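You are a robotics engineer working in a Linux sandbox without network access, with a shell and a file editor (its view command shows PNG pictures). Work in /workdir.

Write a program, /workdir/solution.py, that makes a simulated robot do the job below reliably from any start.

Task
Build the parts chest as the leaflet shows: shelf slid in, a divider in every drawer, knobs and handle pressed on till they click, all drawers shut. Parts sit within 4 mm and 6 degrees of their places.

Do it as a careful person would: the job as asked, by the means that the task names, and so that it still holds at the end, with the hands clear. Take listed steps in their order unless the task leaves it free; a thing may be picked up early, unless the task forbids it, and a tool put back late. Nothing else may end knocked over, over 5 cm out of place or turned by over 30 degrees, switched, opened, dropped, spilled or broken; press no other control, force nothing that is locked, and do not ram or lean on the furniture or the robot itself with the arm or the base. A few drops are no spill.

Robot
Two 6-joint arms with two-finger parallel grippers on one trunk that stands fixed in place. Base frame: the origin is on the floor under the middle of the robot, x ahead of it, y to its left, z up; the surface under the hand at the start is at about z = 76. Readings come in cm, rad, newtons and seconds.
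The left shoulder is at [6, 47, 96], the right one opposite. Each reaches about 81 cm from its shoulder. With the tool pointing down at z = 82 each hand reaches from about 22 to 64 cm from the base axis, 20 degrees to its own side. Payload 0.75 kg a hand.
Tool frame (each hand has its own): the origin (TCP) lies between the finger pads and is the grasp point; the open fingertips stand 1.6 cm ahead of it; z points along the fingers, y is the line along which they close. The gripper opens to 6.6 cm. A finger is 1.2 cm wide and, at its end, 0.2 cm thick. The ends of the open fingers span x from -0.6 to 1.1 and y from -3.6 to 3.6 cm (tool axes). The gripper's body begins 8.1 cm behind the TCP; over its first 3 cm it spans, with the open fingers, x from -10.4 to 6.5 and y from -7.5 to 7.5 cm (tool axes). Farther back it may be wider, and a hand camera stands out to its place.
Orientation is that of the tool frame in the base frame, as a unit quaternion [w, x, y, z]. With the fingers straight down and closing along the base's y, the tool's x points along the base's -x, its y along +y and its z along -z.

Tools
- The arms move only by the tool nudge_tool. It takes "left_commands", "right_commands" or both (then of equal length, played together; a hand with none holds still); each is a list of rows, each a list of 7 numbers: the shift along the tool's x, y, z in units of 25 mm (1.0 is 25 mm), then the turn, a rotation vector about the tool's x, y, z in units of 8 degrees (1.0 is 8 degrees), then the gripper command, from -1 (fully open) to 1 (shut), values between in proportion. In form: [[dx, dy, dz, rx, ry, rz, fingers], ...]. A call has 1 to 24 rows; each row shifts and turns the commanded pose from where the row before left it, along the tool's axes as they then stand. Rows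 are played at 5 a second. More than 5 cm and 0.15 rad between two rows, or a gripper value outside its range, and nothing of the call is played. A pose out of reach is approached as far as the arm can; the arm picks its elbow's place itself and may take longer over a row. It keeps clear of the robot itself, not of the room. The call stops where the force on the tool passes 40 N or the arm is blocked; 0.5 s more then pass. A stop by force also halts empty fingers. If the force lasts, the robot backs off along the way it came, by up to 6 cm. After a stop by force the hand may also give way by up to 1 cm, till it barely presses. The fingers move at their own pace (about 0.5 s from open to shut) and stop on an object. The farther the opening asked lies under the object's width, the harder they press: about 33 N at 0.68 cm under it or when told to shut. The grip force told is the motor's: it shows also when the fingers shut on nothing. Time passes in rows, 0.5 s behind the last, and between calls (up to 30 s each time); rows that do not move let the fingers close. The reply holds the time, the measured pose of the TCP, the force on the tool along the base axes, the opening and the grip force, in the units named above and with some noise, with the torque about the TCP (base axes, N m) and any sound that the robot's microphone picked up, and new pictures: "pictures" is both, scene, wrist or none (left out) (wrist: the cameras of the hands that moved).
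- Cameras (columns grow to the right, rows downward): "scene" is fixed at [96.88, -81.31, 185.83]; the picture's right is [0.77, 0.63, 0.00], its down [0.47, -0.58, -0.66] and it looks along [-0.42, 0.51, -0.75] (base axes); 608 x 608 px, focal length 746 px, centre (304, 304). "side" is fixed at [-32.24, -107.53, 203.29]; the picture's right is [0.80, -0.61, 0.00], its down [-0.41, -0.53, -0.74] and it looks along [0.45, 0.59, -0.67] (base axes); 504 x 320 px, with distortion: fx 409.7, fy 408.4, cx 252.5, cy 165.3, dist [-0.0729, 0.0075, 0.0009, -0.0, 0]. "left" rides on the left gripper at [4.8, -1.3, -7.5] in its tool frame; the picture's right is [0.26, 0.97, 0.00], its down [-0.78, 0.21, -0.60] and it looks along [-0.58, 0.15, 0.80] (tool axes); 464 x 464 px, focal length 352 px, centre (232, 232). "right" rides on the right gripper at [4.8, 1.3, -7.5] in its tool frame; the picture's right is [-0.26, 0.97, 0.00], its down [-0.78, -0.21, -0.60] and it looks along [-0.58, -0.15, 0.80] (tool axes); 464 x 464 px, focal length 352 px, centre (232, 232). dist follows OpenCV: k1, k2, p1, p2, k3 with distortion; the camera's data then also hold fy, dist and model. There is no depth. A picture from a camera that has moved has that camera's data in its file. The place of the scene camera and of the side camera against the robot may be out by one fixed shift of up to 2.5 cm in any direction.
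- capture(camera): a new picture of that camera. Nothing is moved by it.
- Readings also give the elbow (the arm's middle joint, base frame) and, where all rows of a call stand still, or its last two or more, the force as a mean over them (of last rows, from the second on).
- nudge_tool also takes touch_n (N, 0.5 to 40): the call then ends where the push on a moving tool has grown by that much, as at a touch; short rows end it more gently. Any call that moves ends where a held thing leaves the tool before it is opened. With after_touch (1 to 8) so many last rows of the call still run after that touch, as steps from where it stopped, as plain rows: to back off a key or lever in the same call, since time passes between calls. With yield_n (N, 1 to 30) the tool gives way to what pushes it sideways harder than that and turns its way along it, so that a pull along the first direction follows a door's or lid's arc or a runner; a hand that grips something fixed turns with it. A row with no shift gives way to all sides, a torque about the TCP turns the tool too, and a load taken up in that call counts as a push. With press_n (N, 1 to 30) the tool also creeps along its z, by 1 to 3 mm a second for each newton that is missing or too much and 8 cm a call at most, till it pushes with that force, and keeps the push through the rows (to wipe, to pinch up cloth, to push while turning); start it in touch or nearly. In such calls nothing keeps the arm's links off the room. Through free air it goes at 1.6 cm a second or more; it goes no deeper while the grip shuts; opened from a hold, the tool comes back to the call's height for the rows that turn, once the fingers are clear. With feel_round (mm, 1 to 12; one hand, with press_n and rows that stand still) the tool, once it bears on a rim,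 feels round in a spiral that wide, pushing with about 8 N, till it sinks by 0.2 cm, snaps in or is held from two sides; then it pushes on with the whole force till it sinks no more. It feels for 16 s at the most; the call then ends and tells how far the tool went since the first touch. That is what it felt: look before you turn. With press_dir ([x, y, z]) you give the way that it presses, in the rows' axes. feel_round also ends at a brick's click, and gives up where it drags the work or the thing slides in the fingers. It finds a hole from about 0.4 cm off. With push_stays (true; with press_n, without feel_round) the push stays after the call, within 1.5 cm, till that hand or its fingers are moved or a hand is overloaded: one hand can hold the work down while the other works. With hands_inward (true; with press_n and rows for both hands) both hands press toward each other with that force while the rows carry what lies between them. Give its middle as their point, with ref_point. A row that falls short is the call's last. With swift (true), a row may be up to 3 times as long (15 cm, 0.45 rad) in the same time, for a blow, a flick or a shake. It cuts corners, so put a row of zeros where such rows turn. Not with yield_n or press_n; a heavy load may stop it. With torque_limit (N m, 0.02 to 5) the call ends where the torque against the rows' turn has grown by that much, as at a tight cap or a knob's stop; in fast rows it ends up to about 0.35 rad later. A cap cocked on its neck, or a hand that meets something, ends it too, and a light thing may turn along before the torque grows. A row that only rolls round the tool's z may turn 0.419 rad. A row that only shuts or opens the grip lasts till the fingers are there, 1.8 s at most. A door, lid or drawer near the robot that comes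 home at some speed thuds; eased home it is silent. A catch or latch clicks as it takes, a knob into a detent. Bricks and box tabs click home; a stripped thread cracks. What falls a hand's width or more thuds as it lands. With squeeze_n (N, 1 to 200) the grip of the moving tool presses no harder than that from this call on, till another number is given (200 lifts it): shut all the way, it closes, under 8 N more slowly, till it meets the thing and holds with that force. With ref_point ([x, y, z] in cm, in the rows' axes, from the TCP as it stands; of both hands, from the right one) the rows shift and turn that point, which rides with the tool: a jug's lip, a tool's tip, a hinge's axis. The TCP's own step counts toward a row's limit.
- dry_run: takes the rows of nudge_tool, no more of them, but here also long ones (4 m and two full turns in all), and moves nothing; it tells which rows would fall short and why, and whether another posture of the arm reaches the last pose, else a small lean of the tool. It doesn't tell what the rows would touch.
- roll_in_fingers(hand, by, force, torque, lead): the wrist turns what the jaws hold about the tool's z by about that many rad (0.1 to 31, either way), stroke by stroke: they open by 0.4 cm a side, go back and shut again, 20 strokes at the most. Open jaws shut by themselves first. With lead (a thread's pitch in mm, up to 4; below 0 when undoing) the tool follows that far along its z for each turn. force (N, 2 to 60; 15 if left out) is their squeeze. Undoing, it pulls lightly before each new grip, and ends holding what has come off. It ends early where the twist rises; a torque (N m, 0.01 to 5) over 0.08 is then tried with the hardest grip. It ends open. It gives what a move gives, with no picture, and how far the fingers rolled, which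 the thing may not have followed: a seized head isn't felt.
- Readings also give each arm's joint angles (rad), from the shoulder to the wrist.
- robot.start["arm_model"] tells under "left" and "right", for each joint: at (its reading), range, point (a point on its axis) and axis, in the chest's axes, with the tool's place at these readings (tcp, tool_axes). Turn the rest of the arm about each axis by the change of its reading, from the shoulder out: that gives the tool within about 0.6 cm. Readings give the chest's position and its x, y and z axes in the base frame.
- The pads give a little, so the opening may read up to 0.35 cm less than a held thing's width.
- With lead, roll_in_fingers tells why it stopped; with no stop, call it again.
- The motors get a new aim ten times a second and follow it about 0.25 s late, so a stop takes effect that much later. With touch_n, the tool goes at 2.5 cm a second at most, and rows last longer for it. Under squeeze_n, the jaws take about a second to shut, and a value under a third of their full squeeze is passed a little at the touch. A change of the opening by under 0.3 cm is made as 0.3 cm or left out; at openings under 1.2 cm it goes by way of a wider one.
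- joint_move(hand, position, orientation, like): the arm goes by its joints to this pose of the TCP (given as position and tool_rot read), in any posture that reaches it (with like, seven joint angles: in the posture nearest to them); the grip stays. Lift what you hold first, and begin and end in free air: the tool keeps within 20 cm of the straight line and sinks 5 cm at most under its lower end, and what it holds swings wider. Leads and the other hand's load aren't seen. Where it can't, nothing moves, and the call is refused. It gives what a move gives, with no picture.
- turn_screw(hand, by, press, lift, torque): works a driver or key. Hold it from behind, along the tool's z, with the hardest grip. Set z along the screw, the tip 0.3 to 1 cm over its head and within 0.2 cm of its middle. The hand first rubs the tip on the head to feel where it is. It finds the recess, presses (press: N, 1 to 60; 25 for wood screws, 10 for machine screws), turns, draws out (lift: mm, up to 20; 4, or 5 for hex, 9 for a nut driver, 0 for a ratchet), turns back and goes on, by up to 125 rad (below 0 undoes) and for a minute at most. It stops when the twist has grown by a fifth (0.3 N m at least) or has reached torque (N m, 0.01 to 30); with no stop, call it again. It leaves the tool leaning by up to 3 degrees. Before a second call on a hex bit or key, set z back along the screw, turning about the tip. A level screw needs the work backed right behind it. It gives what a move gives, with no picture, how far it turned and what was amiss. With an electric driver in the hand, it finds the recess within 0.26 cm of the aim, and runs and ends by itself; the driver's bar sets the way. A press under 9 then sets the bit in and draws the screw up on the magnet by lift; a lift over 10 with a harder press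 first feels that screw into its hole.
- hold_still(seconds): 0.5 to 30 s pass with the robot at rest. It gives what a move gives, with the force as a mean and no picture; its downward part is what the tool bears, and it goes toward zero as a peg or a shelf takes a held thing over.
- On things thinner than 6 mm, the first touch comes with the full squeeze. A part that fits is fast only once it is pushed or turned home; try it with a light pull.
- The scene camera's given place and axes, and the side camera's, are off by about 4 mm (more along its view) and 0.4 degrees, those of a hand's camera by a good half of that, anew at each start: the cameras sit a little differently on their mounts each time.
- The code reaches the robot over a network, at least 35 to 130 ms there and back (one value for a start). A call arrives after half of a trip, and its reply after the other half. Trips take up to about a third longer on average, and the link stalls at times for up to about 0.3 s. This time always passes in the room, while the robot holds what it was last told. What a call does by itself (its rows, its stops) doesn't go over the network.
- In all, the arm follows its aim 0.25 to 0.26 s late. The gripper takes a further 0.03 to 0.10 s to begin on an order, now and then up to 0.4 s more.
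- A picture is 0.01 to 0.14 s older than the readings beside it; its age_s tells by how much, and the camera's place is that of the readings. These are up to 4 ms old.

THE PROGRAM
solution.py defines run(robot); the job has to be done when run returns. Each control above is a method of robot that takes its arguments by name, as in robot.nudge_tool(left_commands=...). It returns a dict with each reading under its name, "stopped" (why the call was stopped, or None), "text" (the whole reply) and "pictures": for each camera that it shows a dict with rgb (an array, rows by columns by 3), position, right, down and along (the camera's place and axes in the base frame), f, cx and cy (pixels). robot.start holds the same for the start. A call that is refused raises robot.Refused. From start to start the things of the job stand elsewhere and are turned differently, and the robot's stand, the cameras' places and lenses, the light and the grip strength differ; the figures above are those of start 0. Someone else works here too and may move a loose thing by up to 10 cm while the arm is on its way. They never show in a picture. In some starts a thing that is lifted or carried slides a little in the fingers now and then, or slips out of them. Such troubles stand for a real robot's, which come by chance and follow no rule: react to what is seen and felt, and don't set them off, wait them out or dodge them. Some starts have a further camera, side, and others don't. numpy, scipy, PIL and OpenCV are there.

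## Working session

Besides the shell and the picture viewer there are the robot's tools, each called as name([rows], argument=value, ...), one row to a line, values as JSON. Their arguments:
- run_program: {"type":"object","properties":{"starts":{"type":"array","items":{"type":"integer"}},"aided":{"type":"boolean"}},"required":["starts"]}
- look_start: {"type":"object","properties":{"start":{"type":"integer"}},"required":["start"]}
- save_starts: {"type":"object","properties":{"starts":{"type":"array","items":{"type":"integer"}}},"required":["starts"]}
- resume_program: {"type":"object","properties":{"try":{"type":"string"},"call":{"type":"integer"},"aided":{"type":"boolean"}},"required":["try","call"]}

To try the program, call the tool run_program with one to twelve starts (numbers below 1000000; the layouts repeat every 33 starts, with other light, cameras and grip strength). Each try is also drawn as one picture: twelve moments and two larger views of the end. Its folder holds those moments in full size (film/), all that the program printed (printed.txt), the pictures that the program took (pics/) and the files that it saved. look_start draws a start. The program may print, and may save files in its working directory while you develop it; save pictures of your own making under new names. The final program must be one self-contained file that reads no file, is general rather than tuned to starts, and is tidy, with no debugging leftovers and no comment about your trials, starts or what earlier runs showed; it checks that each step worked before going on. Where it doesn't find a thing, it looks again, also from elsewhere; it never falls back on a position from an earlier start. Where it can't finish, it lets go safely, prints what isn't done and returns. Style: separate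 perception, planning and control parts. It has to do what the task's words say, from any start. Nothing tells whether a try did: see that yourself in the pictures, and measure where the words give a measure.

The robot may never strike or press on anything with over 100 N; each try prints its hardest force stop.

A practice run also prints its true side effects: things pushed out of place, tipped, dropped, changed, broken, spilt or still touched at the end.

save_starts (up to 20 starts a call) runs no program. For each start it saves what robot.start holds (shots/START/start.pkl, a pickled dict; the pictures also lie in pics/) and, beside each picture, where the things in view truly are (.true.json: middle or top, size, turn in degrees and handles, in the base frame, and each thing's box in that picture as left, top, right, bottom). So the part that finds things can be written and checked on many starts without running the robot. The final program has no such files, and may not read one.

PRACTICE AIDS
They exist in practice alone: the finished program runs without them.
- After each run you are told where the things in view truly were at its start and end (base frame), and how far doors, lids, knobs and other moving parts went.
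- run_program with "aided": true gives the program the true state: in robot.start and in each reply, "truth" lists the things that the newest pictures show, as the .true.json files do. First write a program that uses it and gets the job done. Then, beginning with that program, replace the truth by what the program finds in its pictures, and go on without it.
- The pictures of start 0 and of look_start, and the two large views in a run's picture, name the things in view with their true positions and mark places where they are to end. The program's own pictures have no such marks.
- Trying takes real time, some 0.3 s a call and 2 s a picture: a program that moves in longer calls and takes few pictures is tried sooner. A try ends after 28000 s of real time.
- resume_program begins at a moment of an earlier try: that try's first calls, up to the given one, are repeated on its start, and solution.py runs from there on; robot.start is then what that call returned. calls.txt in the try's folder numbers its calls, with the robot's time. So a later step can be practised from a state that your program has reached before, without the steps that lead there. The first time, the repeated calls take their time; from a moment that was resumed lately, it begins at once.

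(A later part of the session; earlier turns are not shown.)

```bash
cd /workdir/dev; cat src/10* src/20* src/40* src/48*
```

```text
# ---------------------------------------------------------------------------
# Geometry: poses are 4 x 4 matrices, lengths are in cm, angles in rad
# ---------------------------------------------------------------------------

X, Y, Z = np.eye(3)
DEG = math.pi / 180
TABLE_Z = 76.0


def rotation(vector):
    return cv2.Rodrigues(np.asarray(vector, float))[0]


def rotation_vector(matrix):
    axis = 0.5 * np.array([matrix[2, 1] - matrix[1, 2], matrix[0, 2] - matrix[2, 0],
                           matrix[1, 0] - matrix[0, 1]])
    sine, cosine = np.linalg.norm(axis), 0.5 * (np.trace(matrix) - 1)
    if cosine < -0.99:
        return cv2.Rodrigues(np.ascontiguousarray(matrix))[0].ravel()
    return axis * (math.atan2(sine, cosine) / sine if sine > 1e-9 else 1.0)


def quaternion_matrix(q):
    w, x, y, z = np.asarray(q, float) / np.linalg.norm(q)
    return np.array([[1 - 2 * (y * y + z * z), 2 * (x * y - w * z), 2 * (x * z + w * y)],
                     [2 * (x * y + w * z), 1 - 2 * (x * x + z * z), 2 * (y * z - w * x)],
                     [2 * (x * z - w * y), 2 * (y * z + w * x), 1 - 2 * (x * x + y * y)]])


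def rot_x(angle):
    c, s = math.cos(angle), math.sin(angle)
    return np.array([[1.0, 0, 0], [0, c, -s], [0, s, c]])


def rot_y(angle):
    c, s = math.cos(angle), math.sin(angle)
    return np.array([[c, 0, s], [0, 1.0, 0], [-s, 0, c]])


def rot_z(angle):
    c, s = math.cos(angle), math.sin(angle)
    return np.array([[c, -s, 0], [s, c, 0], [0, 0, 1.0]])


def pose(position=(0, 0, 0), axes=None):
    result = np.eye(4)
    result[:3, 3] = position
    if axes is not None:
        result[:3, :3] = axes
    return result


def flat_pose(x, y, yaw, z=TABLE_Z):
    return pose((x, y, z), rot_z(yaw))


def inverse(frame):
    return pose(-frame[:3, :3].T @ frame[:3, 3], frame[:3, :3].T)


def apply(frame, points):
    return np.asarray(points, float) @ frame[:3, :3].T + frame[:3, 3]


def apply_each(frames, points):
    """The points as each of many frames places them."""
    return (frames[:, :3, :3] @ points.T + frames[:, :3, 3:]).transpose(0, 2, 1)


def shifted(frames, offset):
    result = np.array(frames)
    result[..., :3, 3] += offset
    return result


def turned(frame, angle=math.pi):
    return frame @ pose(axes=rot_z(angle))


def distance(first, second):
    return float(np.linalg.norm(first[:3, 3] - second[:3, 3]))


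def nudged(frame, twist):
    """The frame shifted and turned about its own origin, both along the outer axes."""
    return pose(frame[:3, 3] + twist[:3], rotation(twist[3:]) @ frame[:3, :3])


def difference(start, end):
    """The twist for which nudged(start, twist) is end."""
    return np.r_[end[:3, 3] - start[:3, 3], rotation_vector(end[:3, :3] @ start[:3, :3].T)]


def blend(start, end, share):
    return nudged(start, share * difference(start, end))


def along_bench(start, end):
    """The start moved to the end as far as sliding and turning on a level does that."""
    return nudged(start, difference(start, end) * (1, 1, 0, 0, 0, 1))


def ramp(values, start, end):
    return np.clip((values - start) / (end - start), 0, 1)


def unit(vector):
    return np.asarray(vector, float) / np.linalg.norm(vector)


def cross(a, b):
    return np.stack([a[..., 1] * b[..., 2] - a[..., 2] * b[..., 1],
                     a[..., 2] * b[..., 0] - a[..., 0] * b[..., 2],
                     a[..., 0] * b[..., 1] - a[..., 1] * b[..., 0]], -1)


def tool_axes(yaw=0.0, pitch=0.0, lean=0.0):
    """Fingers down, the camera looking toward yaw; pitch swings them that way, lean to its left."""
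    return rot_z(yaw) @ rot_x(lean) @ rot_y(-pitch) @ np.diag([-1.0, 1.0, -1.0])
# ---------------------------------------------------------------------------
# Kinematics
# ---------------------------------------------------------------------------

SIDES = ("left", "right")
UPPER_ARM = np.array([5.955, 0.0, 30.0])
FOREARM = 30.0
HAND_LENGTH = 19.98
JOINT_LOW = np.array([-3.0, -1.75, 0.36, -2.98, -1.78, -2.98])
JOINT_HIGH = np.array([3.0, 1.19, 3.0, 2.98, 2.14, 2.98])

# Sections of a finger from its tip back: z, least and most x, inner and outer y beyond half the opening
FINGER = np.array([(1.6, -0.1, 0.88, 0.0, 0.12), (-3.3, -1.85, 1.9, 0.5, 2.3), (-4.0, -2.15, 2.6, 0.55, 2.6),
                   (-4.7, -2.5, 2.9, 0.6, 2.8), (-5.7, -2.9, 2.8, 0.6, 2.8), (-7.7, -2.2, 2.2, 0.6, 2.8)])
FINGERTIP = np.array([0.4, 0.0, 1.58])
# Centres of the balls that cover the gripper's rail, cameras, motor and wrist
BALL_RADIUS = 1.5
BALLS = np.array([(x, y, -9.1) for x in (-2.4, 0.8) for y in np.linspace(-6.3, 6.3, 6)]
                 + [(x, side * y, z) for side in (1, -1) for x, y, z in (
                     (5.3, 1.5, -8.7), (3.2, 1.5, -9.5), (-5.5, 1.8, -10.9), (-8.0, 1.8, -10.9), (-10.6, 1.8, -10.9),
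                     (-10.6, 1.8, -13.0), (-2.7, 1.8, -15.5), (0.7, 1.8, -12.5), (0.7, 1.8, -15.5),
                     (-2.3, 2.3, -20.0), (2.3, 2.3, -20.0))])


@functools.lru_cache
def finger_points(opening):
    """Points along the fingers' outer edges."""
    depths = np.array([1.6, 0.7, -0.4, -1.7, -3.3, -4.7, -6.2])
    low, high, _, outer = (np.interp(-depths, -FINGER[:, 0], column) for column in FINGER.T[1:])
    return np.vstack([np.c_[x, side * (opening / 2 + outer), depths] for x in (low, high) for side in (1, -1)])


def finger_corners(section, opening, side):
    z, low, high, inner, outer = section
    return np.array([(x, side * (opening / 2 + y), z) for x in (low, high) for y in (inner, outer)])


class Arm:
    """One arm's chain, what calibration finds about it, and how often each grip has failed with it."""

    def __init__(self, side, start):
        self.side = side
        self.sign = 1.0 if side == "left" else -1.0
        shoulder = np.array(start["arm_model"][side]["point"][1], float)
        self.shoulder = np.round(shoulder + start["chest position"], 1)
        self.joint_signs = np.array([-self.sign, 1, 1, -self.sign, 1, -self.sign])
        along = unit([-0.577, 0.1527 * self.sign, 0.8024])
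        right = unit(np.cross(along, Z) * self.sign) * self.sign
        self.nominal_mount = pose((4.77, -1.26 * self.sign, -7.505),
                                  np.c_[right, np.cross(along, right), along])
        self.set_calibration(np.zeros(12))
        self.bench_colour = np.ones(3)
        self.setbacks = collections.Counter()

    def set_calibration(self, values):
        self.calibration = np.array(values, float)
        self.offsets = self.calibration[:6]
        self.mount = nudged(self.nominal_mount, self.calibration[6:])

    def chain(self, q):
        """The tool's pose, the joints' axes and a point on each axis."""
        base = rot_z(q[0])
        elbow = self.shoulder + base @ rot_y(q[1]) @ UPPER_ARM
        forearm = base @ rot_y(q[1] + q[2])
        wrist = elbow + forearm[:, 2] * FOREARM
        rolled = forearm @ rot_z(q[3])
        hand = rolled @ rot_y(q[4])
        axes = np.array([Z, base[:, 1], base[:, 1], forearm[:, 2], rolled[:, 1], hand[:, 2]])
        points = np.array([self.shoulder, self.shoulder, elbow, wrist, wrist, wrist])
        return pose(wrist + hand[:, 2] * HAND_LENGTH, hand @ rot_z(q[5])), axes, points

    def forward(self, q):
        return self.chain(q)[0]

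    def jacobian(self, q, point=None):
        tool, axes, points = self.chain(q)
        point = tool[:3, 3] if point is None else point
        return np.vstack([cross(axes, point - points).T, axes.T])

    def solve(self, tools):
        """Joint angles, with the wrist bent downward, for any array of poses; NaN where out of reach."""
        wrist = tools[..., :3, 3] - HAND_LENGTH * tools[..., :3, 2] - self.shoulder
        radius, height = np.hypot(wrist[..., 0], wrist[..., 1]), wrist[..., 2]
        upper, crank = math.hypot(UPPER_ARM[0], UPPER_ARM[2]), math.atan2(UPPER_ARM[0], UPPER_ARM[2])
        cosine = (radius ** 2 + height ** 2 - upper ** 2 - FOREARM ** 2) / (2 * upper * FOREARM)
        bend = np.arccos(np.where(np.abs(cosine) <= 1, cosine, np.nan))
        swing = np.arctan2(wrist[..., 1], wrist[..., 0])
        slope = np.arctan2(radius, height) - np.arctan2(FOREARM * np.sin(bend), upper + FOREARM * cosine) + bend
        outward = np.cos(swing)[..., None] * tools[..., 0, :3] + np.sin(swing)[..., None] * tools[..., 1, :3]
        across = np.cos(swing)[..., None] * tools[..., 1, :3] - np.sin(swing)[..., None] * tools[..., 0, :3]
        along = np.sin(slope)[..., None] * outward + np.cos(slope)[..., None] * tools[..., 2, :3]
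        below = np.cos(slope) * outward[..., 2] - np.sin(slope) * tools[..., 2, 2]
        return np.stack([swing, slope - bend - crank, bend + crank, np.arctan2(across[..., 2], below),
                         np.arccos(np.clip(along[..., 2], -1, 1)), np.arctan2(along[..., 1], -along[..., 0])], -1)

    def room(self, q):
        """How far the joint that is nearest to a limit is from it."""
        motors = q - self.offsets
        return np.nan_to_num(np.minimum(motors - JOINT_LOW, JOINT_HIGH - motors).min(-1), nan=-1)

    def strain(self, tools):
        """How awkward poses are: 0 when easy, some units near the limits and infinite beyond them."""
        q = self.solve(tools)
        room = self.room(q)
        awkward = (3 * ramp(room, 0.45, 0.08) + 6 * ramp(q[..., 2], 0.7, 0.44) + 3 * ramp(q[..., 4], 0.6, 0.2) ** 2
                   + 2 * ramp(np.abs(q[..., 3]), 1.0, 2.0))
        return np.where((room > 0.08) & (q[..., 4] > 0.2) & (np.abs(q[..., 3]) < 2.0), awkward, np.inf)

    def within_reach(self, tool, radius=59.2):
        """The pose, drawn level toward the shoulder if it is too far from it."""
        wrist = tool[:3, 3] - HAND_LENGTH * tool[:3, 2] - self.shoulder
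        excess = math.hypot(wrist[0], wrist[1]) - math.sqrt(max(radius ** 2 - wrist[2] ** 2, 0))
        return shifted(tool, -max(excess, 0) * unit(wrist * (1, 1, 0)))

    def motor_angles(self, reply):
        """The joint readings, sharpened with the finer readings of the tool and the elbow."""
        q = np.array(reply[self.side + "_joint angles"], float)[[0, 1, 3, 4, 5, 6]] * self.joint_signs
        tool, axes, points = self.chain(q)
        told = pose(reply[self.side + "_position"], quaternion_matrix(reply[self.side + "_tool_rot"]))
        elbow = np.zeros((3, 6))
        elbow[:, :2] = cross(axes[:2], points[2] - points[:2]).T
        rows = np.vstack([self.jacobian(q), elbow, np.eye(6)])
        misses = np.r_[difference(tool, told), reply[self.side + "_elbow"] - points[2], np.zeros(6)]
        weights = 1 / np.repeat([0.01, 0.001, 0.02, 0.0006, 0.0006], 3)
        return q + np.linalg.lstsq(rows * weights[:, None], misses * weights, rcond=None)[0]
# ---------------------------------------------------------------------------
# Perception: fitting a shape's edges to pictures
# ---------------------------------------------------------------------------

PROFILE = np.arange(-40, 41)
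RANDOM = np.random.default_rng(0)


class Solids:
    """The boxes of several placed shapes, for rays and distances."""

    def __init__(self, placed):
        placed = list(placed)
        self.centres = np.reshape([point for shape, frame in placed for point in apply(frame, shape.centres)], (-1, 3))
        self.halves = np.reshape([half for shape, _ in placed for half in shape.halves], (-1, 3))
        self.axes = np.reshape([frame[:3, :3] for shape, frame in placed for _ in shape.halves], (-1, 3, 3))

    def local(self, points, chosen=slice(None)):
        return (points[None] - self.centres[chosen, None]) @ self.axes[chosen]

    def hide(self, eye, points, slack=0.04):
        """Which points lie behind a box as seen from the eye."""
        start = self.local(eye[None])
        ways = self.local(points) - start + 1e-9
        halves = np.maximum(self.halves - slack, 0.02)[:, None]
        first, second = (-halves - start) / ways, (halves - start) / ways
        enter, leave = np.minimum(first, second).max(2), np.maximum(first, second).min(2)
        return np.any((enter < leave) & (enter < 0.995) & (leave > 0), axis=0)


def lump_outlines(lumps, view):
    """Places and spans of the outlines of round bodies; the nearer ones hide the farther."""
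    points, spans, hulls = [], [], []
    for lump in sorted(lumps, key=lambda cloud: np.linalg.norm(cloud.mean(0) - view.camera[:3, 3])):
        pixels = view.project(lump)[0].astype(np.float32)
        order = cv2.convexHull(pixels, returnPoints=False).ravel()
        for first, second in zip(order, np.roll(order, 1)):
            middle = tuple(map(float, (pixels[first] + pixels[second]) / 2))
            if all(cv2.pointPolygonTest(hull, middle, True) < -1 for hull in hulls):
                points.append((lump[first] + lump[second]) / 2)
                spans.append(lump[second] - lump[first])
        hulls.append(pixels[order])
    return np.array(points), np.array(spans)


def seen_pieces(shape, frame, view, solids):
    """Places and spans of the pieces of a shape's edges that a picture can show."""
    eye = view.camera[:3, 3]
    points, spans = apply(frame, shape.points), shape.spans @ frame[:3, :3].T
    across = cross(spans, points - eye)
    points = points + across * (shape.radii / (np.linalg.norm(across, axis=1) + 1e-9))[:, None]
    if shape.lumps:
        outline = lump_outlines([apply(frame, lump) for lump in shape.lumps], view)
        points, spans = np.vstack([points, outline[0]]), np.vstack([spans, outline[1]])
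    seen = view.shows(points) | view.shows_in_hand(points)
    seen[seen] = ~solids.hide(eye, points[seen])
    return points[seen], spans[seen]


def edge_profiles(shape, frame, views, others, ways):
    """For each piece of edge: how edge-like the picture is across it, and how the ways of moving shift it.

    Shifts are in steps of the profile, which are a pixel or less apart for small ways.
    """
    solids = Solids(list(others) + [(shape, frame)] * shape.opaque)
    strengths, slopes, steps = [np.zeros((0, len(PROFILE)))], [np.zeros((0, len(ways)))], [np.zeros(0)]
    for view in views:
        points, spans = seen_pieces(shape, frame, view, solids)
        pixels = view.project(points)[0]
        along = view.project(points + spans / 2)[0] - view.project(points - spans / 2)[0]
        lengths = np.linalg.norm(along, axis=1)
        long = lengths > 1.5
        if not long.any():
            continue
        points, pixels, along = points[long], pixels[long], along[long]
        normals = along[:, ::-1] * (1, -1) / lengths[long, None]
        moves = ways[:, None, :3] + cross(ways[:, None, 3:], (points - frame[:3, 3])[None])
        slope = 100 * np.sum((view.project(points + moves / 100)[0] - pixels) * normals, axis=2).T
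        step = np.maximum(0.4, np.linalg.norm(slope, axis=1) * 2.5 / PROFILE[-1])
        samples = (pixels[:, None, None] + (normals * step[:, None])[:, None, None] * PROFILE[:, None]
                   + along[:, None, None] * np.linspace(-0.4, 0.4, 5)[:, None, None]).astype(np.float32)
        samples = samples.reshape(-1, len(PROFILE), 2)
        tones = cv2.remap(view.tones, samples, None, cv2.INTER_LINEAR, borderMode=cv2.BORDER_REPLICATE)
        change = np.gradient(tones.reshape(len(points), 5, -1, 3).mean(1), axis=1)
        contrast = np.linalg.norm(change, axis=2) / np.minimum(step, 1.0)[:, None]
        clear = cv2.remap(view.clear, samples, None, cv2.INTER_NEAREST).reshape(len(points), 5, -1).min(1)
        clear[~view.shows(points)] = 1
        strengths.append(np.where(clear > 0, contrast / (contrast + 0.06), 0.3))
        slopes.append(slope / step[:, None])
        steps.append(step)
    return np.vstack(strengths).astype(np.float32), np.vstack(slopes), np.concatenate(steps)


def sample_profiles(strengths, shifts):
    """Each profile's strength at a number of shifts."""
    rows = np.broadcast_to(np.arange(len(strengths), dtype=np.float32)[:, None], shifts.shape)
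    return cv2.remap(strengths, (shifts + PROFILE[-1]).astype(np.float32), np.ascontiguousarray(rows),
                     cv2.INTER_LINEAR, borderMode=cv2.BORDER_REPLICATE)


def best_move(strengths, slopes, count):
    """The mix of the ways of moving that lays the pieces on the strongest edges, by an annealed search."""
    size = slopes.shape[1]
    curvature = slopes.T @ slopes / len(slopes)
    guesses = np.vstack([np.zeros(size), RANDOM.normal(size=(3 * count, size))])
    for blur in (4.0, 2.8, 2.0, 1.4, 1.0, 0.7, 0.4, 0.2, 0.1):
        smooth = cv2.GaussianBlur(strengths, (0, 1), max(blur / 2, 0.5))
        scores = sample_profiles(smooth, slopes @ guesses.T).sum(0) - 0.15 * np.sum(guesses ** 2, axis=1)
        best = guesses[np.argsort(-scores)[:count // 16]]
        stride = np.linalg.cholesky(np.linalg.inv(curvature * size / blur ** 2 + np.eye(size) * 16 / blur))
        guesses = np.vstack([best, np.repeat(best, 15, axis=0) + RANDOM.normal(size=(15 * len(best), size)) @ stride.T])
    return best.mean(0)


def fit_edges(shape, frame, views, ways, others=(), rounds=(1.0, 0.25), count=320):
    """Lays a shape onto its edges in the pictures.

    ways are the twists, one standard deviation long, by which it may be off. Returns the pose,
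    the share of the visible pieces that found an edge, and the number of those pieces.
    """
    ways = np.array(ways, float)
    for scale in rounds:
        strengths, slopes, _ = edge_profiles(shape, frame, views, others, ways * scale)
        if len(slopes) < 6:
            return frame, 0.0, 0
        frame = nudged(frame, best_move(strengths, slopes, count) @ ways * scale)
    return (frame, *edge_support(shape, frame, views, others))


def found_edges(strengths):
    """For each profile, how clearly it has an edge in its middle, from 0 to 1."""
    here = strengths[:, PROFILE[-1] - 2:PROFILE[-1] + 3].max(1)
    return np.clip((here - np.median(strengths, axis=1)) / 0.25, 0, 1)


def edge_support(shape, frame, views, others=()):
    strengths = edge_profiles(shape, frame, views, others, np.zeros((1, 6)))[0]
    return (float(found_edges(strengths).mean()), len(strengths)) if len(strengths) else (0.0, 0)


def fit_widely(shape, frame, views, ways, others=()):
    """Like fit_edges, but a poor fit is tried again from farther off."""
    fit = fit_edges(shape, frame, views, ways, others)
    if fit[1] < 0.8 and fit[2] >= 12:
        wide = fit_edges(shape, frame, views, ways, others, (2.2, 0.6, 0.2), 640)
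        if wide[1] > fit[1] + 0.1 and wide[2] > 0.6 * fit[2]:
            return wide
    return fit


def fit_together(sightings):
    """The one mix of ways that best explains several sightings (shape, frame, view, others, ways).

    Each sighting tells how the same ways show in it. Also returns the support and the count of each.
    """
    measured, qualities = [], []
    for shape, frame, view, others, ways in sightings:
        fitted, support, count = fit_widely(shape, frame, [view], np.linalg.qr(ways, mode="r"), others)
        log("  sighting", shape.name, view.arm.side, dd(frame, fitted), round(support, 2), count)
        shot("s", view, [(shape, fitted)])
        qualities.append((support, count))
        if support > 0.5:
            strengths, slopes, steps = edge_profiles(shape, fitted, [view], others, np.eye(6) / 1000)
            rows = slopes * (1000 / 1.5 * steps * found_edges(strengths))[:, None]
            measured.append((rows @ ways.T, rows @ difference(frame, fitted)))
    mix, trust = np.zeros(len(sightings[0][4])), np.ones(len(measured))
    for _ in range(6):
        mix = np.linalg.solve(np.eye(len(mix)) + sum(t * rows.T @ rows for t, (rows, _) in zip(trust, measured)),
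                              0 * mix + sum(t * rows.T @ seen for t, (rows, seen) in zip(trust, measured)))
        trust = [1 / (1 + np.sum((rows @ mix - seen) ** 2) / 10) for rows, seen in measured]
    log("  trust", np.round(trust, 2), round(mix @ mix, 1))
    return mix, qualities


def ways_about(ways, start, end):
    """Twists about one frame's origin, told about another's."""
    ways = np.array(ways, float)
    return np.c_[ways[:, :3] + cross(ways[:, 3:], end[:3, 3] - start[:3, 3]), ways[:, 3:]]


def free_ways(shift, turn):
    return np.diag([shift] * 3 + [turn] * 3)


def level_ways(shift, turn):
    return [np.r_[X * shift, 0, 0, 0], np.r_[Y * shift, 0, 0, 0], np.r_[0, 0, 0, Z * turn]]


def tilting_ways(lift, tilt):
    return [np.r_[Z * lift, 0, 0, 0], np.r_[0, 0, 0, X * tilt], np.r_[0, 0, 0, Y * tilt]]


def held_ways(tool, frame, slide, swivel, wobble=1.0 * DEG):
    """A thing between the pads may slide along them and swivel on them, but hardly move otherwise."""
    x, y, z = tool[:3, :3].T
    lever = frame[:3, 3] - apply(tool, Z * 0.8)
    return ([np.r_[shift, 0, 0, 0] for shift in (x * slide, y * 0.04, z * slide)]
            + [np.r_[cross(turn, lever), turn] for turn in (x * wobble, y * swivel, z * wobble)])
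# ---------------------------------------------------------------------------
# Perception: measuring one thing in a picture from close by
# ---------------------------------------------------------------------------


def fit_standing(thing, view, others):
    """The frame of a thing that stands on the bench, or None if it is not near its known place."""
    tilts = tilting_ways(0.15, 1.5 * DEG) if thing.shape in (SHELF, HANDLE) else tilting_ways(0.08, 0.2 * DEG)
    ways = level_ways(0.3, (6 if thing.shape is KNOB else 3) * DEG) + tilts
    frame, support, count = fit_widely(thing.look, thing.frame, [view], ways, others)
    if thing.shape is KNOB and support < 0.9:
        frame, support, count = refit_knob((frame, support, count), thing.frame, [view], ways, others)
    log("measure", thing.shape.name, desc(frame), dd(thing.frame, frame), round(support, 2), count)
    shot("m", view, thing.placed(frame))
    return frame if support > (0.45 if distance(frame, thing.frame) < 0.4 else 0.62) else None


def fit_held(thing, frame, view, others):
    """The frame of the thing between the fingers, which may have slid from where it was believed to be."""
    ways = held_ways(view.tool, frame, 0.2, 3 * DEG, (3 if thing.shape is CASE else 1) * DEG)
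    fits = [fit_widely(thing.look, frame, [view], ways, others)]
    if fits[0][1] < 0.72:
        down = unit(-Z + view.tool[2, 1] * view.tool[:3, 1])
        slides = [side * 0.8 * cross(down, view.tool[:3, 1]) + drop * down for side in (-1, 1) for drop in (0, 0.9)]
        far = [fit_edges(thing.look, shifted(frame, slide), [view], ways, others)
               for slide in slides + [drop * down for drop in (0.7, 1.3, 1.9, 2.5)]]
        fits += [fit for fit in far if fit[1] > 0.68]
    fitted, support, count = max(fits, key=lambda fit: fit[1] - 2 / (fit[2] + 1) + 0.08 * (fit is fits[0]))
    log("hold", thing.shape.name, dd(frame, fitted), round(support, 2), count, len(fits))
    shot("h", view, thing.placed(fitted))
    return fitted if support > 0.5 else frame


def fit_seated(part, target, frame, way, view):
    """How far a part is short of its seat on a target at some frame, or None if it does not show there."""
    others = [(target.shape, frame)] + [entry for other in target.fitted if other is not part
                                        for entry in other.placed(frame @ other.frame) if entry[0].opaque]
    ways = [np.r_[frame[:3, :3] @ axis * (0.3 if axis @ way else 0.07), 0, 0, 0] for axis in np.eye(3)]
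    ways.append(np.r_[0, 0, 0, Z * 0.7 * DEG])
    fitted, support, count = fit_widely(part.look, frame @ part.frame, [view], ways, others)
    log("seated", part.shape.name, dd(frame @ part.seat, fitted), round(support, 2), count, true_offset(None, part.shape, target, part.seat))
    shot("home", view, part.placed(fitted))
    return float((part.seat - inverse(frame) @ fitted)[:3, 3] @ way) if support > 0.55 and count >= 8 else None
```

```bash
cd /workdir/dev; cat src/60* src/70*
```

```text
# ---------------------------------------------------------------------------
# Control: one hand, steered in its true pose against friction and sag
# ---------------------------------------------------------------------------

FULL_OPENING = 6.6
FRICTION_LAG = np.array([0.0045, 0.011, 0.0035, 0.004, 0.002, 0.004])
MOVE_COST = np.array([4.0, 10.0, 4.0, 4.0, 3.0, 2.0])
STIFFNESS = np.array([85.0, 180.0, 250.0, 45.0, 90.0, 20.0]) * 100
MAX_ROWS = 24


class Hand:
    """Keeps track of where a hand is and where its motors aim, and moves it.

    held is the thing in it, hold that thing's frame in the tool's and origin the pose at which it was lifted.
    refuge is a pose in free air to which the hand can go straight back.
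    """

    def __init__(self, rig, side, start):
        self.rig, self.side = rig, side
        self.arm = Arm(side, start)
        self.read(start)
        self.aim = self.motors.copy()
        self.sag, self.push, self.lead = np.zeros((3, 6))
        self.set_opening(self.opening)
        self.held = self.hold = self.grip = self.origin = self.refuge = None

    def read(self, reply):
        self.motors = self.arm.motor_angles(reply)
        self.opening = reply[self.side + "_opening"]
        self.force = np.array(reply[self.side + "_wrist_force"], float)

    @property
    def q(self):
        return self.motors + self.arm.offsets

    @property
    def tool(self):
        return self.arm.forward(self.q)

    @property
    def width(self):
        """The opening that the fingers have or are about to get."""
        return max(self.opening, (1 - self.fingers) / 2 * FULL_OPENING)

    @property
    def body(self):
        return body_balls(self.arm, self.tool, self.width)

    def feels_thing(self):
        return max(0.03, self.grip.width - 0.45) < self.opening < self.grip.width + self.grip.slack + 0.25

    def joints_for(self, tools):
        q = self.arm.solve(np.array(tools))
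        if np.any(self.arm.room(q) < -0.03):
            raise Failure(f"the {self.side} hand cannot reach {np.round(tools[-1][:3, 3], 1)}")
        return q

    def rows_through(self, aims):
        """Rows that take the motors' aim through these joint angles."""
        rows, last = [], self.arm.forward(self.aim)
        for aim in aims:
            goal = self.arm.forward(aim)
            whole = difference(last, goal)
            parts = int(max(np.linalg.norm(whole[:3]) / 4.9, np.linalg.norm(whole[3:]) / 0.147)) + 1
            for _ in range(parts):
                step = np.r_[last[:3, :3].T @ whole[:3] / 2.5, last[:3, :3].T @ whole[3:] / (8 * DEG)]
                rows.append([*map(float, step / parts), self.fingers])
                last = nudged(last, whole / parts)
            self.aim = aim
        return rows

    def aims_along(self, path):
        """Motor aims for a path of true joint angles: each leads its joint by what friction holds back."""
        aims, last = [], self.q
        lead = np.clip(self.aim + self.sag - self.push - self.motors, -FRICTION_LAG, FRICTION_LAG)
        for q in path:
            moving = np.abs(q - last) > 0.0007
            lead = np.where(moving, FRICTION_LAG * np.sign(q - last), 0.6 * lead)
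            aims.append(q - self.arm.offsets - self.sag + self.push + lead)
            last = np.where(moving, q, last)
        self.lead = lead
        return aims

    def learn_sag(self, share):
        """Joints that were led to their place show by their miss how far they hang."""
        led = np.abs(self.lead) >= FRICTION_LAG
        self.sag += np.where(led, share, 0.0) * (self.motors - self.aim + self.lead - self.sag)

    def rows_along(self, legs):
        """Rows along legs of true tool poses, with a pause after each."""
        aims = iter(self.aims_along(self.joints_for(np.vstack(legs))))
        return [row for leg in legs for row in self.rows_through([next(aims) for _ in leg]) + self.still(1)]

    def follow(self, legs, **options):
        return self.rig.follow({self: legs}, **options)

    def move(self, goal, step=2.0, **options):
        return self.follow([straight(self.tool, goal, step)], **options)

    def still(self, count):
        return [[0.0] * 6 + [self.fingers]] * count

    def correction(self, goal, within, point, loose, turn):
        """The cheapest change of the joints that takes a point of the tool to its place; None if it is there.

        Along the direction loose the point may be farther off.
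        """
        scale = np.diag([0, 0, 0, 1 / turn, 1 / turn, 1 / turn])
        scale[:3, :3] = (np.eye(3) - 0.7 * np.outer(loose, loose)) / within
        here = self.tool @ pose(point)
        miss = scale @ difference(here, goal @ pose(point))
        if np.linalg.norm(miss[:3]) < 1 and np.linalg.norm(miss[3:]) < 1:
            return None
        slopes = scale @ self.arm.jacobian(self.q, here[:3, 3])
        return np.linalg.solve(slopes.T @ slopes + np.diag((6 * MOVE_COST) ** 2), slopes.T @ miss)

    def steer(self, goal, within, tries, step=2.0, point=FINGERTIP, loose=0 * Z, turn=1.0 * DEG):
        """Moves to a pose and corrects until a point of the tool is that near its place."""
        if distance(self.tool, goal) > 0.5:
            self.move(goal, step)
        for _ in range(tries):
            change = self.correction(goal, within, point, loose, turn)
            if change is None:
                return
            self.rig.run({self: self.rows_through(self.aims_along([self.q + change]))})
            self.learn_sag(0.5)

    def rows_to_push(self, force, point):
        """Rows that offset the motors' aim so that the tool exerts a force at a point."""
        push = self.arm.jacobian(self.q, point)[:3].T @ force / STIFFNESS
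        aims = [self.aim + (push - self.push) * share for share in (1 / 3, 2 / 3, 1)]
        self.push = push
        return self.rows_through(aims)

    def rows_to_twist(self, turn, point):
        """Rows that turn the tool to and fro about a point."""
        change = np.linalg.solve(self.arm.jacobian(self.q, point), np.r_[0, 0, 0, turn])
        return self.rows_through([self.aim + change * share for share in (0.5, 1, 0, -1, 0, 1, 0, -1, -0.5, 0)])

    def set_opening(self, width):
        self.fingers = float(np.clip(1 - 2 * width / FULL_OPENING, -1, 1))

    def open_to(self, width, **options):
        self.set_opening(width)
        return self.rig.play({self: self.still(1)}, **options)

    def release(self):
        opening = max(self.grip.opening, self.opening + 0.7)
        self.held = self.hold = self.grip = None
        self.open_to(opening)

    def look(self):
        return self.rig.look(self)[0]

    def move_and_look(self, goal, step=2.0):
        return self.rig.views(self.move(goal, step, rest=1, pictures="wrist"))[0]


class Rig:
    """The robot with both its hands, and the count of the clicks that it has heard."""

    def __init__(self, robot):
        self.robot, self.clicks = robot, 0
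        self.hands = {side: Hand(self, side, robot.start) for side in SIDES}

    def play(self, rows, pictures="none", **options):
        """Plays rows of one or both hands, in as many calls as that takes, until one is stopped."""
        count = max(map(len, rows.values()))
        rows = {hand: own + hand.still(count - len(own)) for hand, own in rows.items()}
        for first in range(0, count, MAX_ROWS):
            commands = {hand.side + "_commands": own[first:first + MAX_ROWS] for hand, own in rows.items()}
            last = first + MAX_ROWS >= count
            try:
                reply = self.robot.nudge_tool(**commands, pictures=pictures if last else "none", **options)
            except self.robot.Refused as refusal:
                reply = dict(self.robot.hold_still(seconds=0.5), stopped=f"refused: {refusal}")
            self.clicks += "snap" in reply["text"]
            for hand in self.hands.values():
                hand.read(reply)
            if reply["stopped"] or "out of reach" in reply["text"]:
                for hand in rows:
                    hand.aim, hand.push = hand.motors.copy(), np.zeros(6)
                reply["stopped"] = reply["stopped"] or "out of reach"
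                break
        return reply

    def run(self, rows, **options):
        """Plays rows that nothing should stop."""
        reply = self.play(rows, **options)
        if reply["stopped"]:
            raise Failure(reply["stopped"])
        return reply

    def follow(self, paths, rest=0, **options):
        """Moves one or both hands along legs of tool poses."""
        reply = self.run({hand: hand.rows_along(legs) + hand.still(rest) for hand, legs in paths.items()}, **options)
        for hand in paths:
            hand.learn_sag(0.7)
        return reply

    def views(self, reply):
        return [View(reply["pictures"][side], hand.arm, hand.motors, hand.opening)
                for side, hand in self.hands.items() if side in reply["pictures"]]

    def look(self, *hands):
        return self.views(self.run({hand: hand.still(1) for hand in hands}, pictures="wrist"))
# ---------------------------------------------------------------------------
# Control: looking for things, taking them and putting them down
# ---------------------------------------------------------------------------

# TCP x, distance to the hand's own side, z; then yaw, pitch and lean toward the middle, in degrees
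TOUR = [((36, 3, 101), (5, 0, 0)), ((44, 8, 101), (55, 5, 0)), ((50, 12, 98), (-70, -10, 22)),
        ((50, 12, 102), (35, 14, 0)), ((33, 18, 102), (10, -16, 0)), ((51, 22, 103), (25, 0, 0)),
        ((45, 30, 94), (120, -12, -25)), ((33, 33, 102), (10, -18, 0)), ((43, 42, 103), (15, 10, 0)),
        ((42, 60, 99), (85, -8, -12)), ((35, 54, 102), (0, -10, 6)), ((43, 40, 95), (-80, -5, 12))]
PARKED = ((30, 38, 104), (15, 0, 0))


class Moved(Failure):
    """A thing is found to stand otherwise than the plan supposed."""


def stop_pose(hand, stop):
    (x, y, z), (yaw, pitch, lean) = stop
    sign = hand.arm.sign
    return pose((x, sign * y, z), tool_axes(-sign * yaw * DEG, pitch * DEG, -sign * lean * DEG))


class Worker:
    """The robot with what it knows of the bench."""

    def __init__(self, rig):
        self.rig, self.world = rig, World()
        self.right, self.left = self.hands = rig.hands["right"], rig.hands["left"]

    @property
    def held(self):
        return [hand.held for hand in self.hands if hand.held]

    @property
    def free_hands(self):
        return [hand for hand in self.hands if not hand.held]

    @property
    def free_arms(self):
        return [hand.arm for hand in self.free_hands]

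    def other(self, hand):
        return self.left if hand is self.right else self.right

    def relief(self, *without):
        return Relief(self.world, *self.held, *without)

    def go(self, hand, goal, **options):
        """Moves a hand through free air, clear of the things and of the other hand."""
        load = apply(hand.hold, hand.held.underside) if hand.held else None
        crossing, landing = plan_path(hand.arm, self.relief(), self.other(hand).body, hand.tool, goal, hand.width, load,
                                      bool(hand.held) and hand.held.shape in (CASE, DRAWER))
        hand.refuge = None
        if landing:
            hand.follow(crossing)
            hand.steer(crossing[-1][-1], 0.3, 1, turn=2 * DEG)
        reply = hand.follow(landing or crossing, **options)
        hand.refuge = goal
        return reply

    def park(self, hand):
        if distance(hand.tool, stop_pose(hand, PARKED)) > 5:
            self.go(hand, stop_pose(hand, PARKED))

    def travel(self, hand, goal, **options):
        if not self.other(hand).held:
            self.park(self.other(hand))
        return self.go(hand, goal, **options)

    def travel_and_look(self, hand, goal):
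        return self.rig.views(self.travel(hand, goal, rest=1, pictures="wrist"))[0]

    def tour(self):
        """Pictures of the bench from high above it, taken by the hands that are free."""
        views = []
        for hand in self.free_hands:
            hand.set_opening(FULL_OPENING)
            hand.refuge = None
        for stops in zip(TOUR, TOUR[6:] + TOUR[:6]):
            paths = {hand: [swing(hand.arm, hand.tool, stop_pose(hand, stop))]
                     for hand, stop in zip(self.hands, stops) if not hand.held}
            views += self.rig.views(self.rig.follow(paths, rest=2, pictures="wrist"))
        keep("tour", views)
        return views

    def peeks(self, places):
        """Pictures of some places on the bench from low down, from each hand that can get them."""
        views, sights = [], np.c_[places, np.full(len(places), TABLE_Z + KNOB_RADIUS)]
        for hand in self.free_hands:
            with contextlib.suppress(NoWay):
                parked = body_balls(self.other(hand).arm, stop_pose(self.other(hand), PARKED), FULL_OPENING)
                goal = plan_watch(hand.arm, self.relief(), Solids(self.world.placed()),
                                  [self.other(hand).body if self.other(hand).held else parked], sights, [-Z])
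                views.append(self.travel_and_look(hand, goal))
        keep("peek", views)
        return views

    def survey(self):
        """Takes stock of the bench; where parts are lacking it looks again from elsewhere."""
        world, views = self.world, self.tour()
        if world.edge is None:
            gap, count = calibrate({hand.side: hand.arm for hand in self.hands}, views)
            log("calibration", gap, count)
            if gap > 0.25 or count < 100:
                raise Failure("the hands' pictures of the bench do not agree")
            for hand in self.hands:
                hand.arm.bench_colour = bench_colour([view for view in views if view.arm is hand.arm])
        take_stock(world, views, self.held)
        places = [thing.frame[None, :2, 3] for thing in world.lost] + [world.blind[::20]] * bool(len(world.blind))
        more = [view for spot in places for view in self.peeks(spot)]
        if more:
            take_stock(world, views + more, self.held)
        for hand in self.free_hands:
            self.park(hand)

    def blockers(self, view, *without):
        """What may hide things in a picture, but for the fingers of the hand that took it."""
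        return ([entry for entry in self.world.placed(*without) if entry[0] in (CASE, DRAWER, SHELF, DIVIDER, KNOB)]
                + [(hand_shape(round(hand.opening, 1)), hand.tool) for hand in self.hands if hand.arm is not view.arm])

    def measure(self, thing, view):
        """The frame of a thing on the bench as one camera sees it; what is known of its place follows."""
        frame = fit_standing(thing, view, self.blockers(view, thing))
        if frame is None:
            self.world.lose(thing)
            raise Failure(f"the {thing.shape.name} is not where it was")
        thing.frame = frame if thing.shape is SHELF else along_bench(thing.frame, frame)
        return frame

    def measure_hold(self, hand, view):
        thing = hand.held
        thing.frame = fit_held(thing, view.tool @ hand.hold, view, self.blockers(view, thing))
        hand.hold = inverse(view.tool) @ thing.frame

    def close_on(self, hand, thing, grip):
        hand.grip, planned = grip, thing.frame
        hand.set_opening(grip.opening)
        over = clearing_height(thing, grip)
        view = self.travel_and_look(hand, hovering(planned @ grip.approach, over + 1.7))
        for last in (False, True):
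            seen = self.measure(thing, view)
            change = difference(planned, seen)
            if np.linalg.norm(change[:3]) > 1.2 or np.linalg.norm(change[3:]) > 12 * DEG:
                hand.move(hand.refuge)
                hand.grip = None
                raise Moved(f"the {thing.shape.name} has moved")
            goal = seen @ grip.approach
            hand.steer(hovering(goal, over), 0.15, 3)
            view = None if last else hand.look()
        hand.steer(goal, 0.15, 3, step=1.0)
        log("at grip", dd(goal, hand.tool))
        hand.open_to(0)
        log("closed", hand.opening)
        if not hand.feels_thing():
            raise Failure(f"the fingers missed the {thing.shape.name}")
        off = difference(inverse(hand.tool) @ seen, inverse(grip.approach))
        hand.held, hand.hold = thing, nudged(inverse(grip.pose), -off * (1, 0, 1, 0, 1, 0))

    def take(self, hand, thing, grip):
        log("TAKE", thing.shape.name, hand.side, grip.tips, grip.yaw, grip.pitch, grip.lean, desc(thing.frame))
        self.close_on(hand, thing, grip)
        if thing.shape is CASE:
            for part in thing.fitted:
                part.home = False
        before, after = (apply(frame, thing.underside)[:, 2].min() for frame in (thing.frame, hand.tool @ hand.hold))
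        hand.refuge = hand.origin = hand.arm.within_reach(shifted(hand.tool, Z * (1.9 + max(0.0, before - after))))
        self.measure_hold(hand, hand.move_and_look(hand.origin, 1.0))

    def put(self, hand, frame):
        thing = hand.held
        log("PUT", thing.shape.name, desc(frame))
        above = hand.arm.within_reach(shifted(setting_down(frame[None], hand.hold, hand.grip.opening)[0], Z * 1.6))
        self.measure_hold(hand, self.travel_and_look(hand, above))
        goal = setting_down(frame[None], hand.hold, hand.grip.opening)[0]
        hand.move(shifted(goal, Z * 0.4), 1.0)
        hand.move(shifted(goal, -Z * 0.1), 0.5)
        thing.frame = along_bench(frame, hand.tool @ hand.hold)
        hand.release()
        hand.refuge = hand.arm.within_reach(hovering(hand.tool))
        self.measure(thing, hand.move_and_look(hand.refuge))

    def put_down(self, hand, worth=None):
        self.put(hand, plan_put(hand.arm, self.world, hand.held, hand.hold, hand.grip.opening, worth))

    def carry(self, thing, arm, grip, spot):
        self.take(self.rig.hands[arm.side], thing, grip)
        self.put(self.rig.hands[arm.side], spot)
        thing.setbacks = min(thing.setbacks, 1)

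    def make_room(self, thing, plan, *spared):
        """Moves a neighbour that hinders a plan for a thing."""
        others = [other for other in self.world.things if movable(other) and other not in (thing, *spared, *self.held)]
        other, worth = plan_room(self.world, thing, others, plan)
        log("MAKE ROOM for", thing.shape.name, other.shape.name)
        self.shift(other, worth, thing, *spared)

    def make_room_at(self, thing, worth):
        """Moves a neighbour for whose sake nothing can be done with a thing where it stands."""
        def plan(world):
            if worth(Relief(world, thing), thing.frame[None])[0] == np.inf:
                raise NoWay(f"no room at the {thing.shape.name}")
        self.make_room(thing, plan)

    def shift(self, thing, worth, *spared):
        """Moves a thing, in as many moves as that takes, to a place where worth is low."""
        def plan(world):
            return plan_move(self.free_arms, world, thing, worth)

        for _ in range(8):
            try:
                move = plan(self.world)
            except NoWay:
                if len(spared) > 1:
                    raise
                self.make_room(thing, plan, *spared)
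                continue
            if move is None:
                return
            with contextlib.suppress(Moved):
                self.carry(thing, *move)
        raise Failure(f"the {thing.shape.name} does not get where it is needed")

    def best_way(self, thing, ways):
        """The hand and the grip of the best of the ways (arm, grip, cost of going on) to take a thing."""
        costs = way_costs(ways, self.relief(thing), thing.frame[None])[0]
        if costs.min() == np.inf:
            raise NoWay(f"no way to take the {thing.shape.name}")
        arm, grip, _ = ways[costs.argmin()]
        return self.rig.hands[arm.side], grip

    def fetch(self, thing, ways):
        """Takes a thing in one of the ways, after moving it if need be; returns the hand."""
        if not ways:
            raise NoWay(f"no way to fit the {thing.shape.name}")
        for _ in range(3):
            self.shift(thing, functools.partial(readiness, ways))
            hand, grip = self.best_way(thing, ways)
            with contextlib.suppress(Moved):
                self.take(hand, thing, grip)
                return hand
        raise Failure(f"the {thing.shape.name} keeps moving")

    def press(self, hands, way, point, forces, twist=0.0):
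        """Pushes harder and harder until it clicks, and tells if it did. A second hand backs the work.

        If that does not do it, a twist under the load may free a pin that binds.
        """
        clicks = self.rig.clicks

        def push(force):
            reply = self.rig.play({hand: hand.rows_to_push(sign * force * way, point) for hand, sign in zip(hands, (1, -1))})
            log("PUSH", force, hands[0].tool[:3, 3], hands[0].force, extras(reply))
            return reply["stopped"]

        for force in forces:
            if push(force) or self.rig.clicks > clicks:
                break
        else:
            if twist:
                self.rig.play({hands[0]: hands[0].rows_to_twist(twist * way, point)})
                log("PUSH twist", self.rig.clicks > clicks)
        push(0)
        return self.rig.clicks > clicks

    def back_out(self, hand):
        """Brings a hand into free air after a failure; if it has no thing any more, that is lost."""
        if hand.grip:
            hand.arm.setbacks[hand.grip] += 1
            if hand.held and not hand.feels_thing():
                hand.held.frame = hand.tool @ hand.hold
                self.world.lose(hand.held)
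            if hand.held not in self.world.things:
                hand.release()
        hand.push = np.zeros(6)
        with contextlib.suppress(Failure):
            hand.move(hand.arm.within_reach(shifted(hand.tool, 2 * Z)) if hand.refuge is None else hand.refuge)

    def regroup(self):
        """Frees the hands and looks the bench over. A divider would not stand, so it stays in the hand."""
        for hand in self.hands:
            self.back_out(hand)
        for hand in self.hands:
            if hand.held and hand.held.shape is DIVIDER:
                self.travel(hand, hand.arm.within_reach(shifted(hand.origin, 2.5 * Z)))
            elif hand.held:
                self.put_down(hand)
        for hand in self.free_hands:
            self.withdraw(hand)
        self.survey()

    def withdraw(self, hand):
        """Parks a hand, by way of a place straight above if no path is found."""
        try:
            self.park(hand)
        except NoWay:
            hand.move(hand.arm.within_reach(shifted(hand.tool, 6 * Z)))
            self.park(hand)

    def let_go(self):
        """Puts down whatever the hands hold and takes them out of the way."""
        for hand in self.hands:
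            with contextlib.suppress(Failure):
                self.back_out(hand)
                if hand.held:
                    self.put_down(hand)
            with contextlib.suppress(Failure):
                if hand.held:
                    self.rig.play({hand: hand.rows_along([straight(hand.tool, shifted(hand.tool, -12 * Z), 0.5)])}, touch_n=6)
                    hand.release()
                self.withdraw(hand)
```

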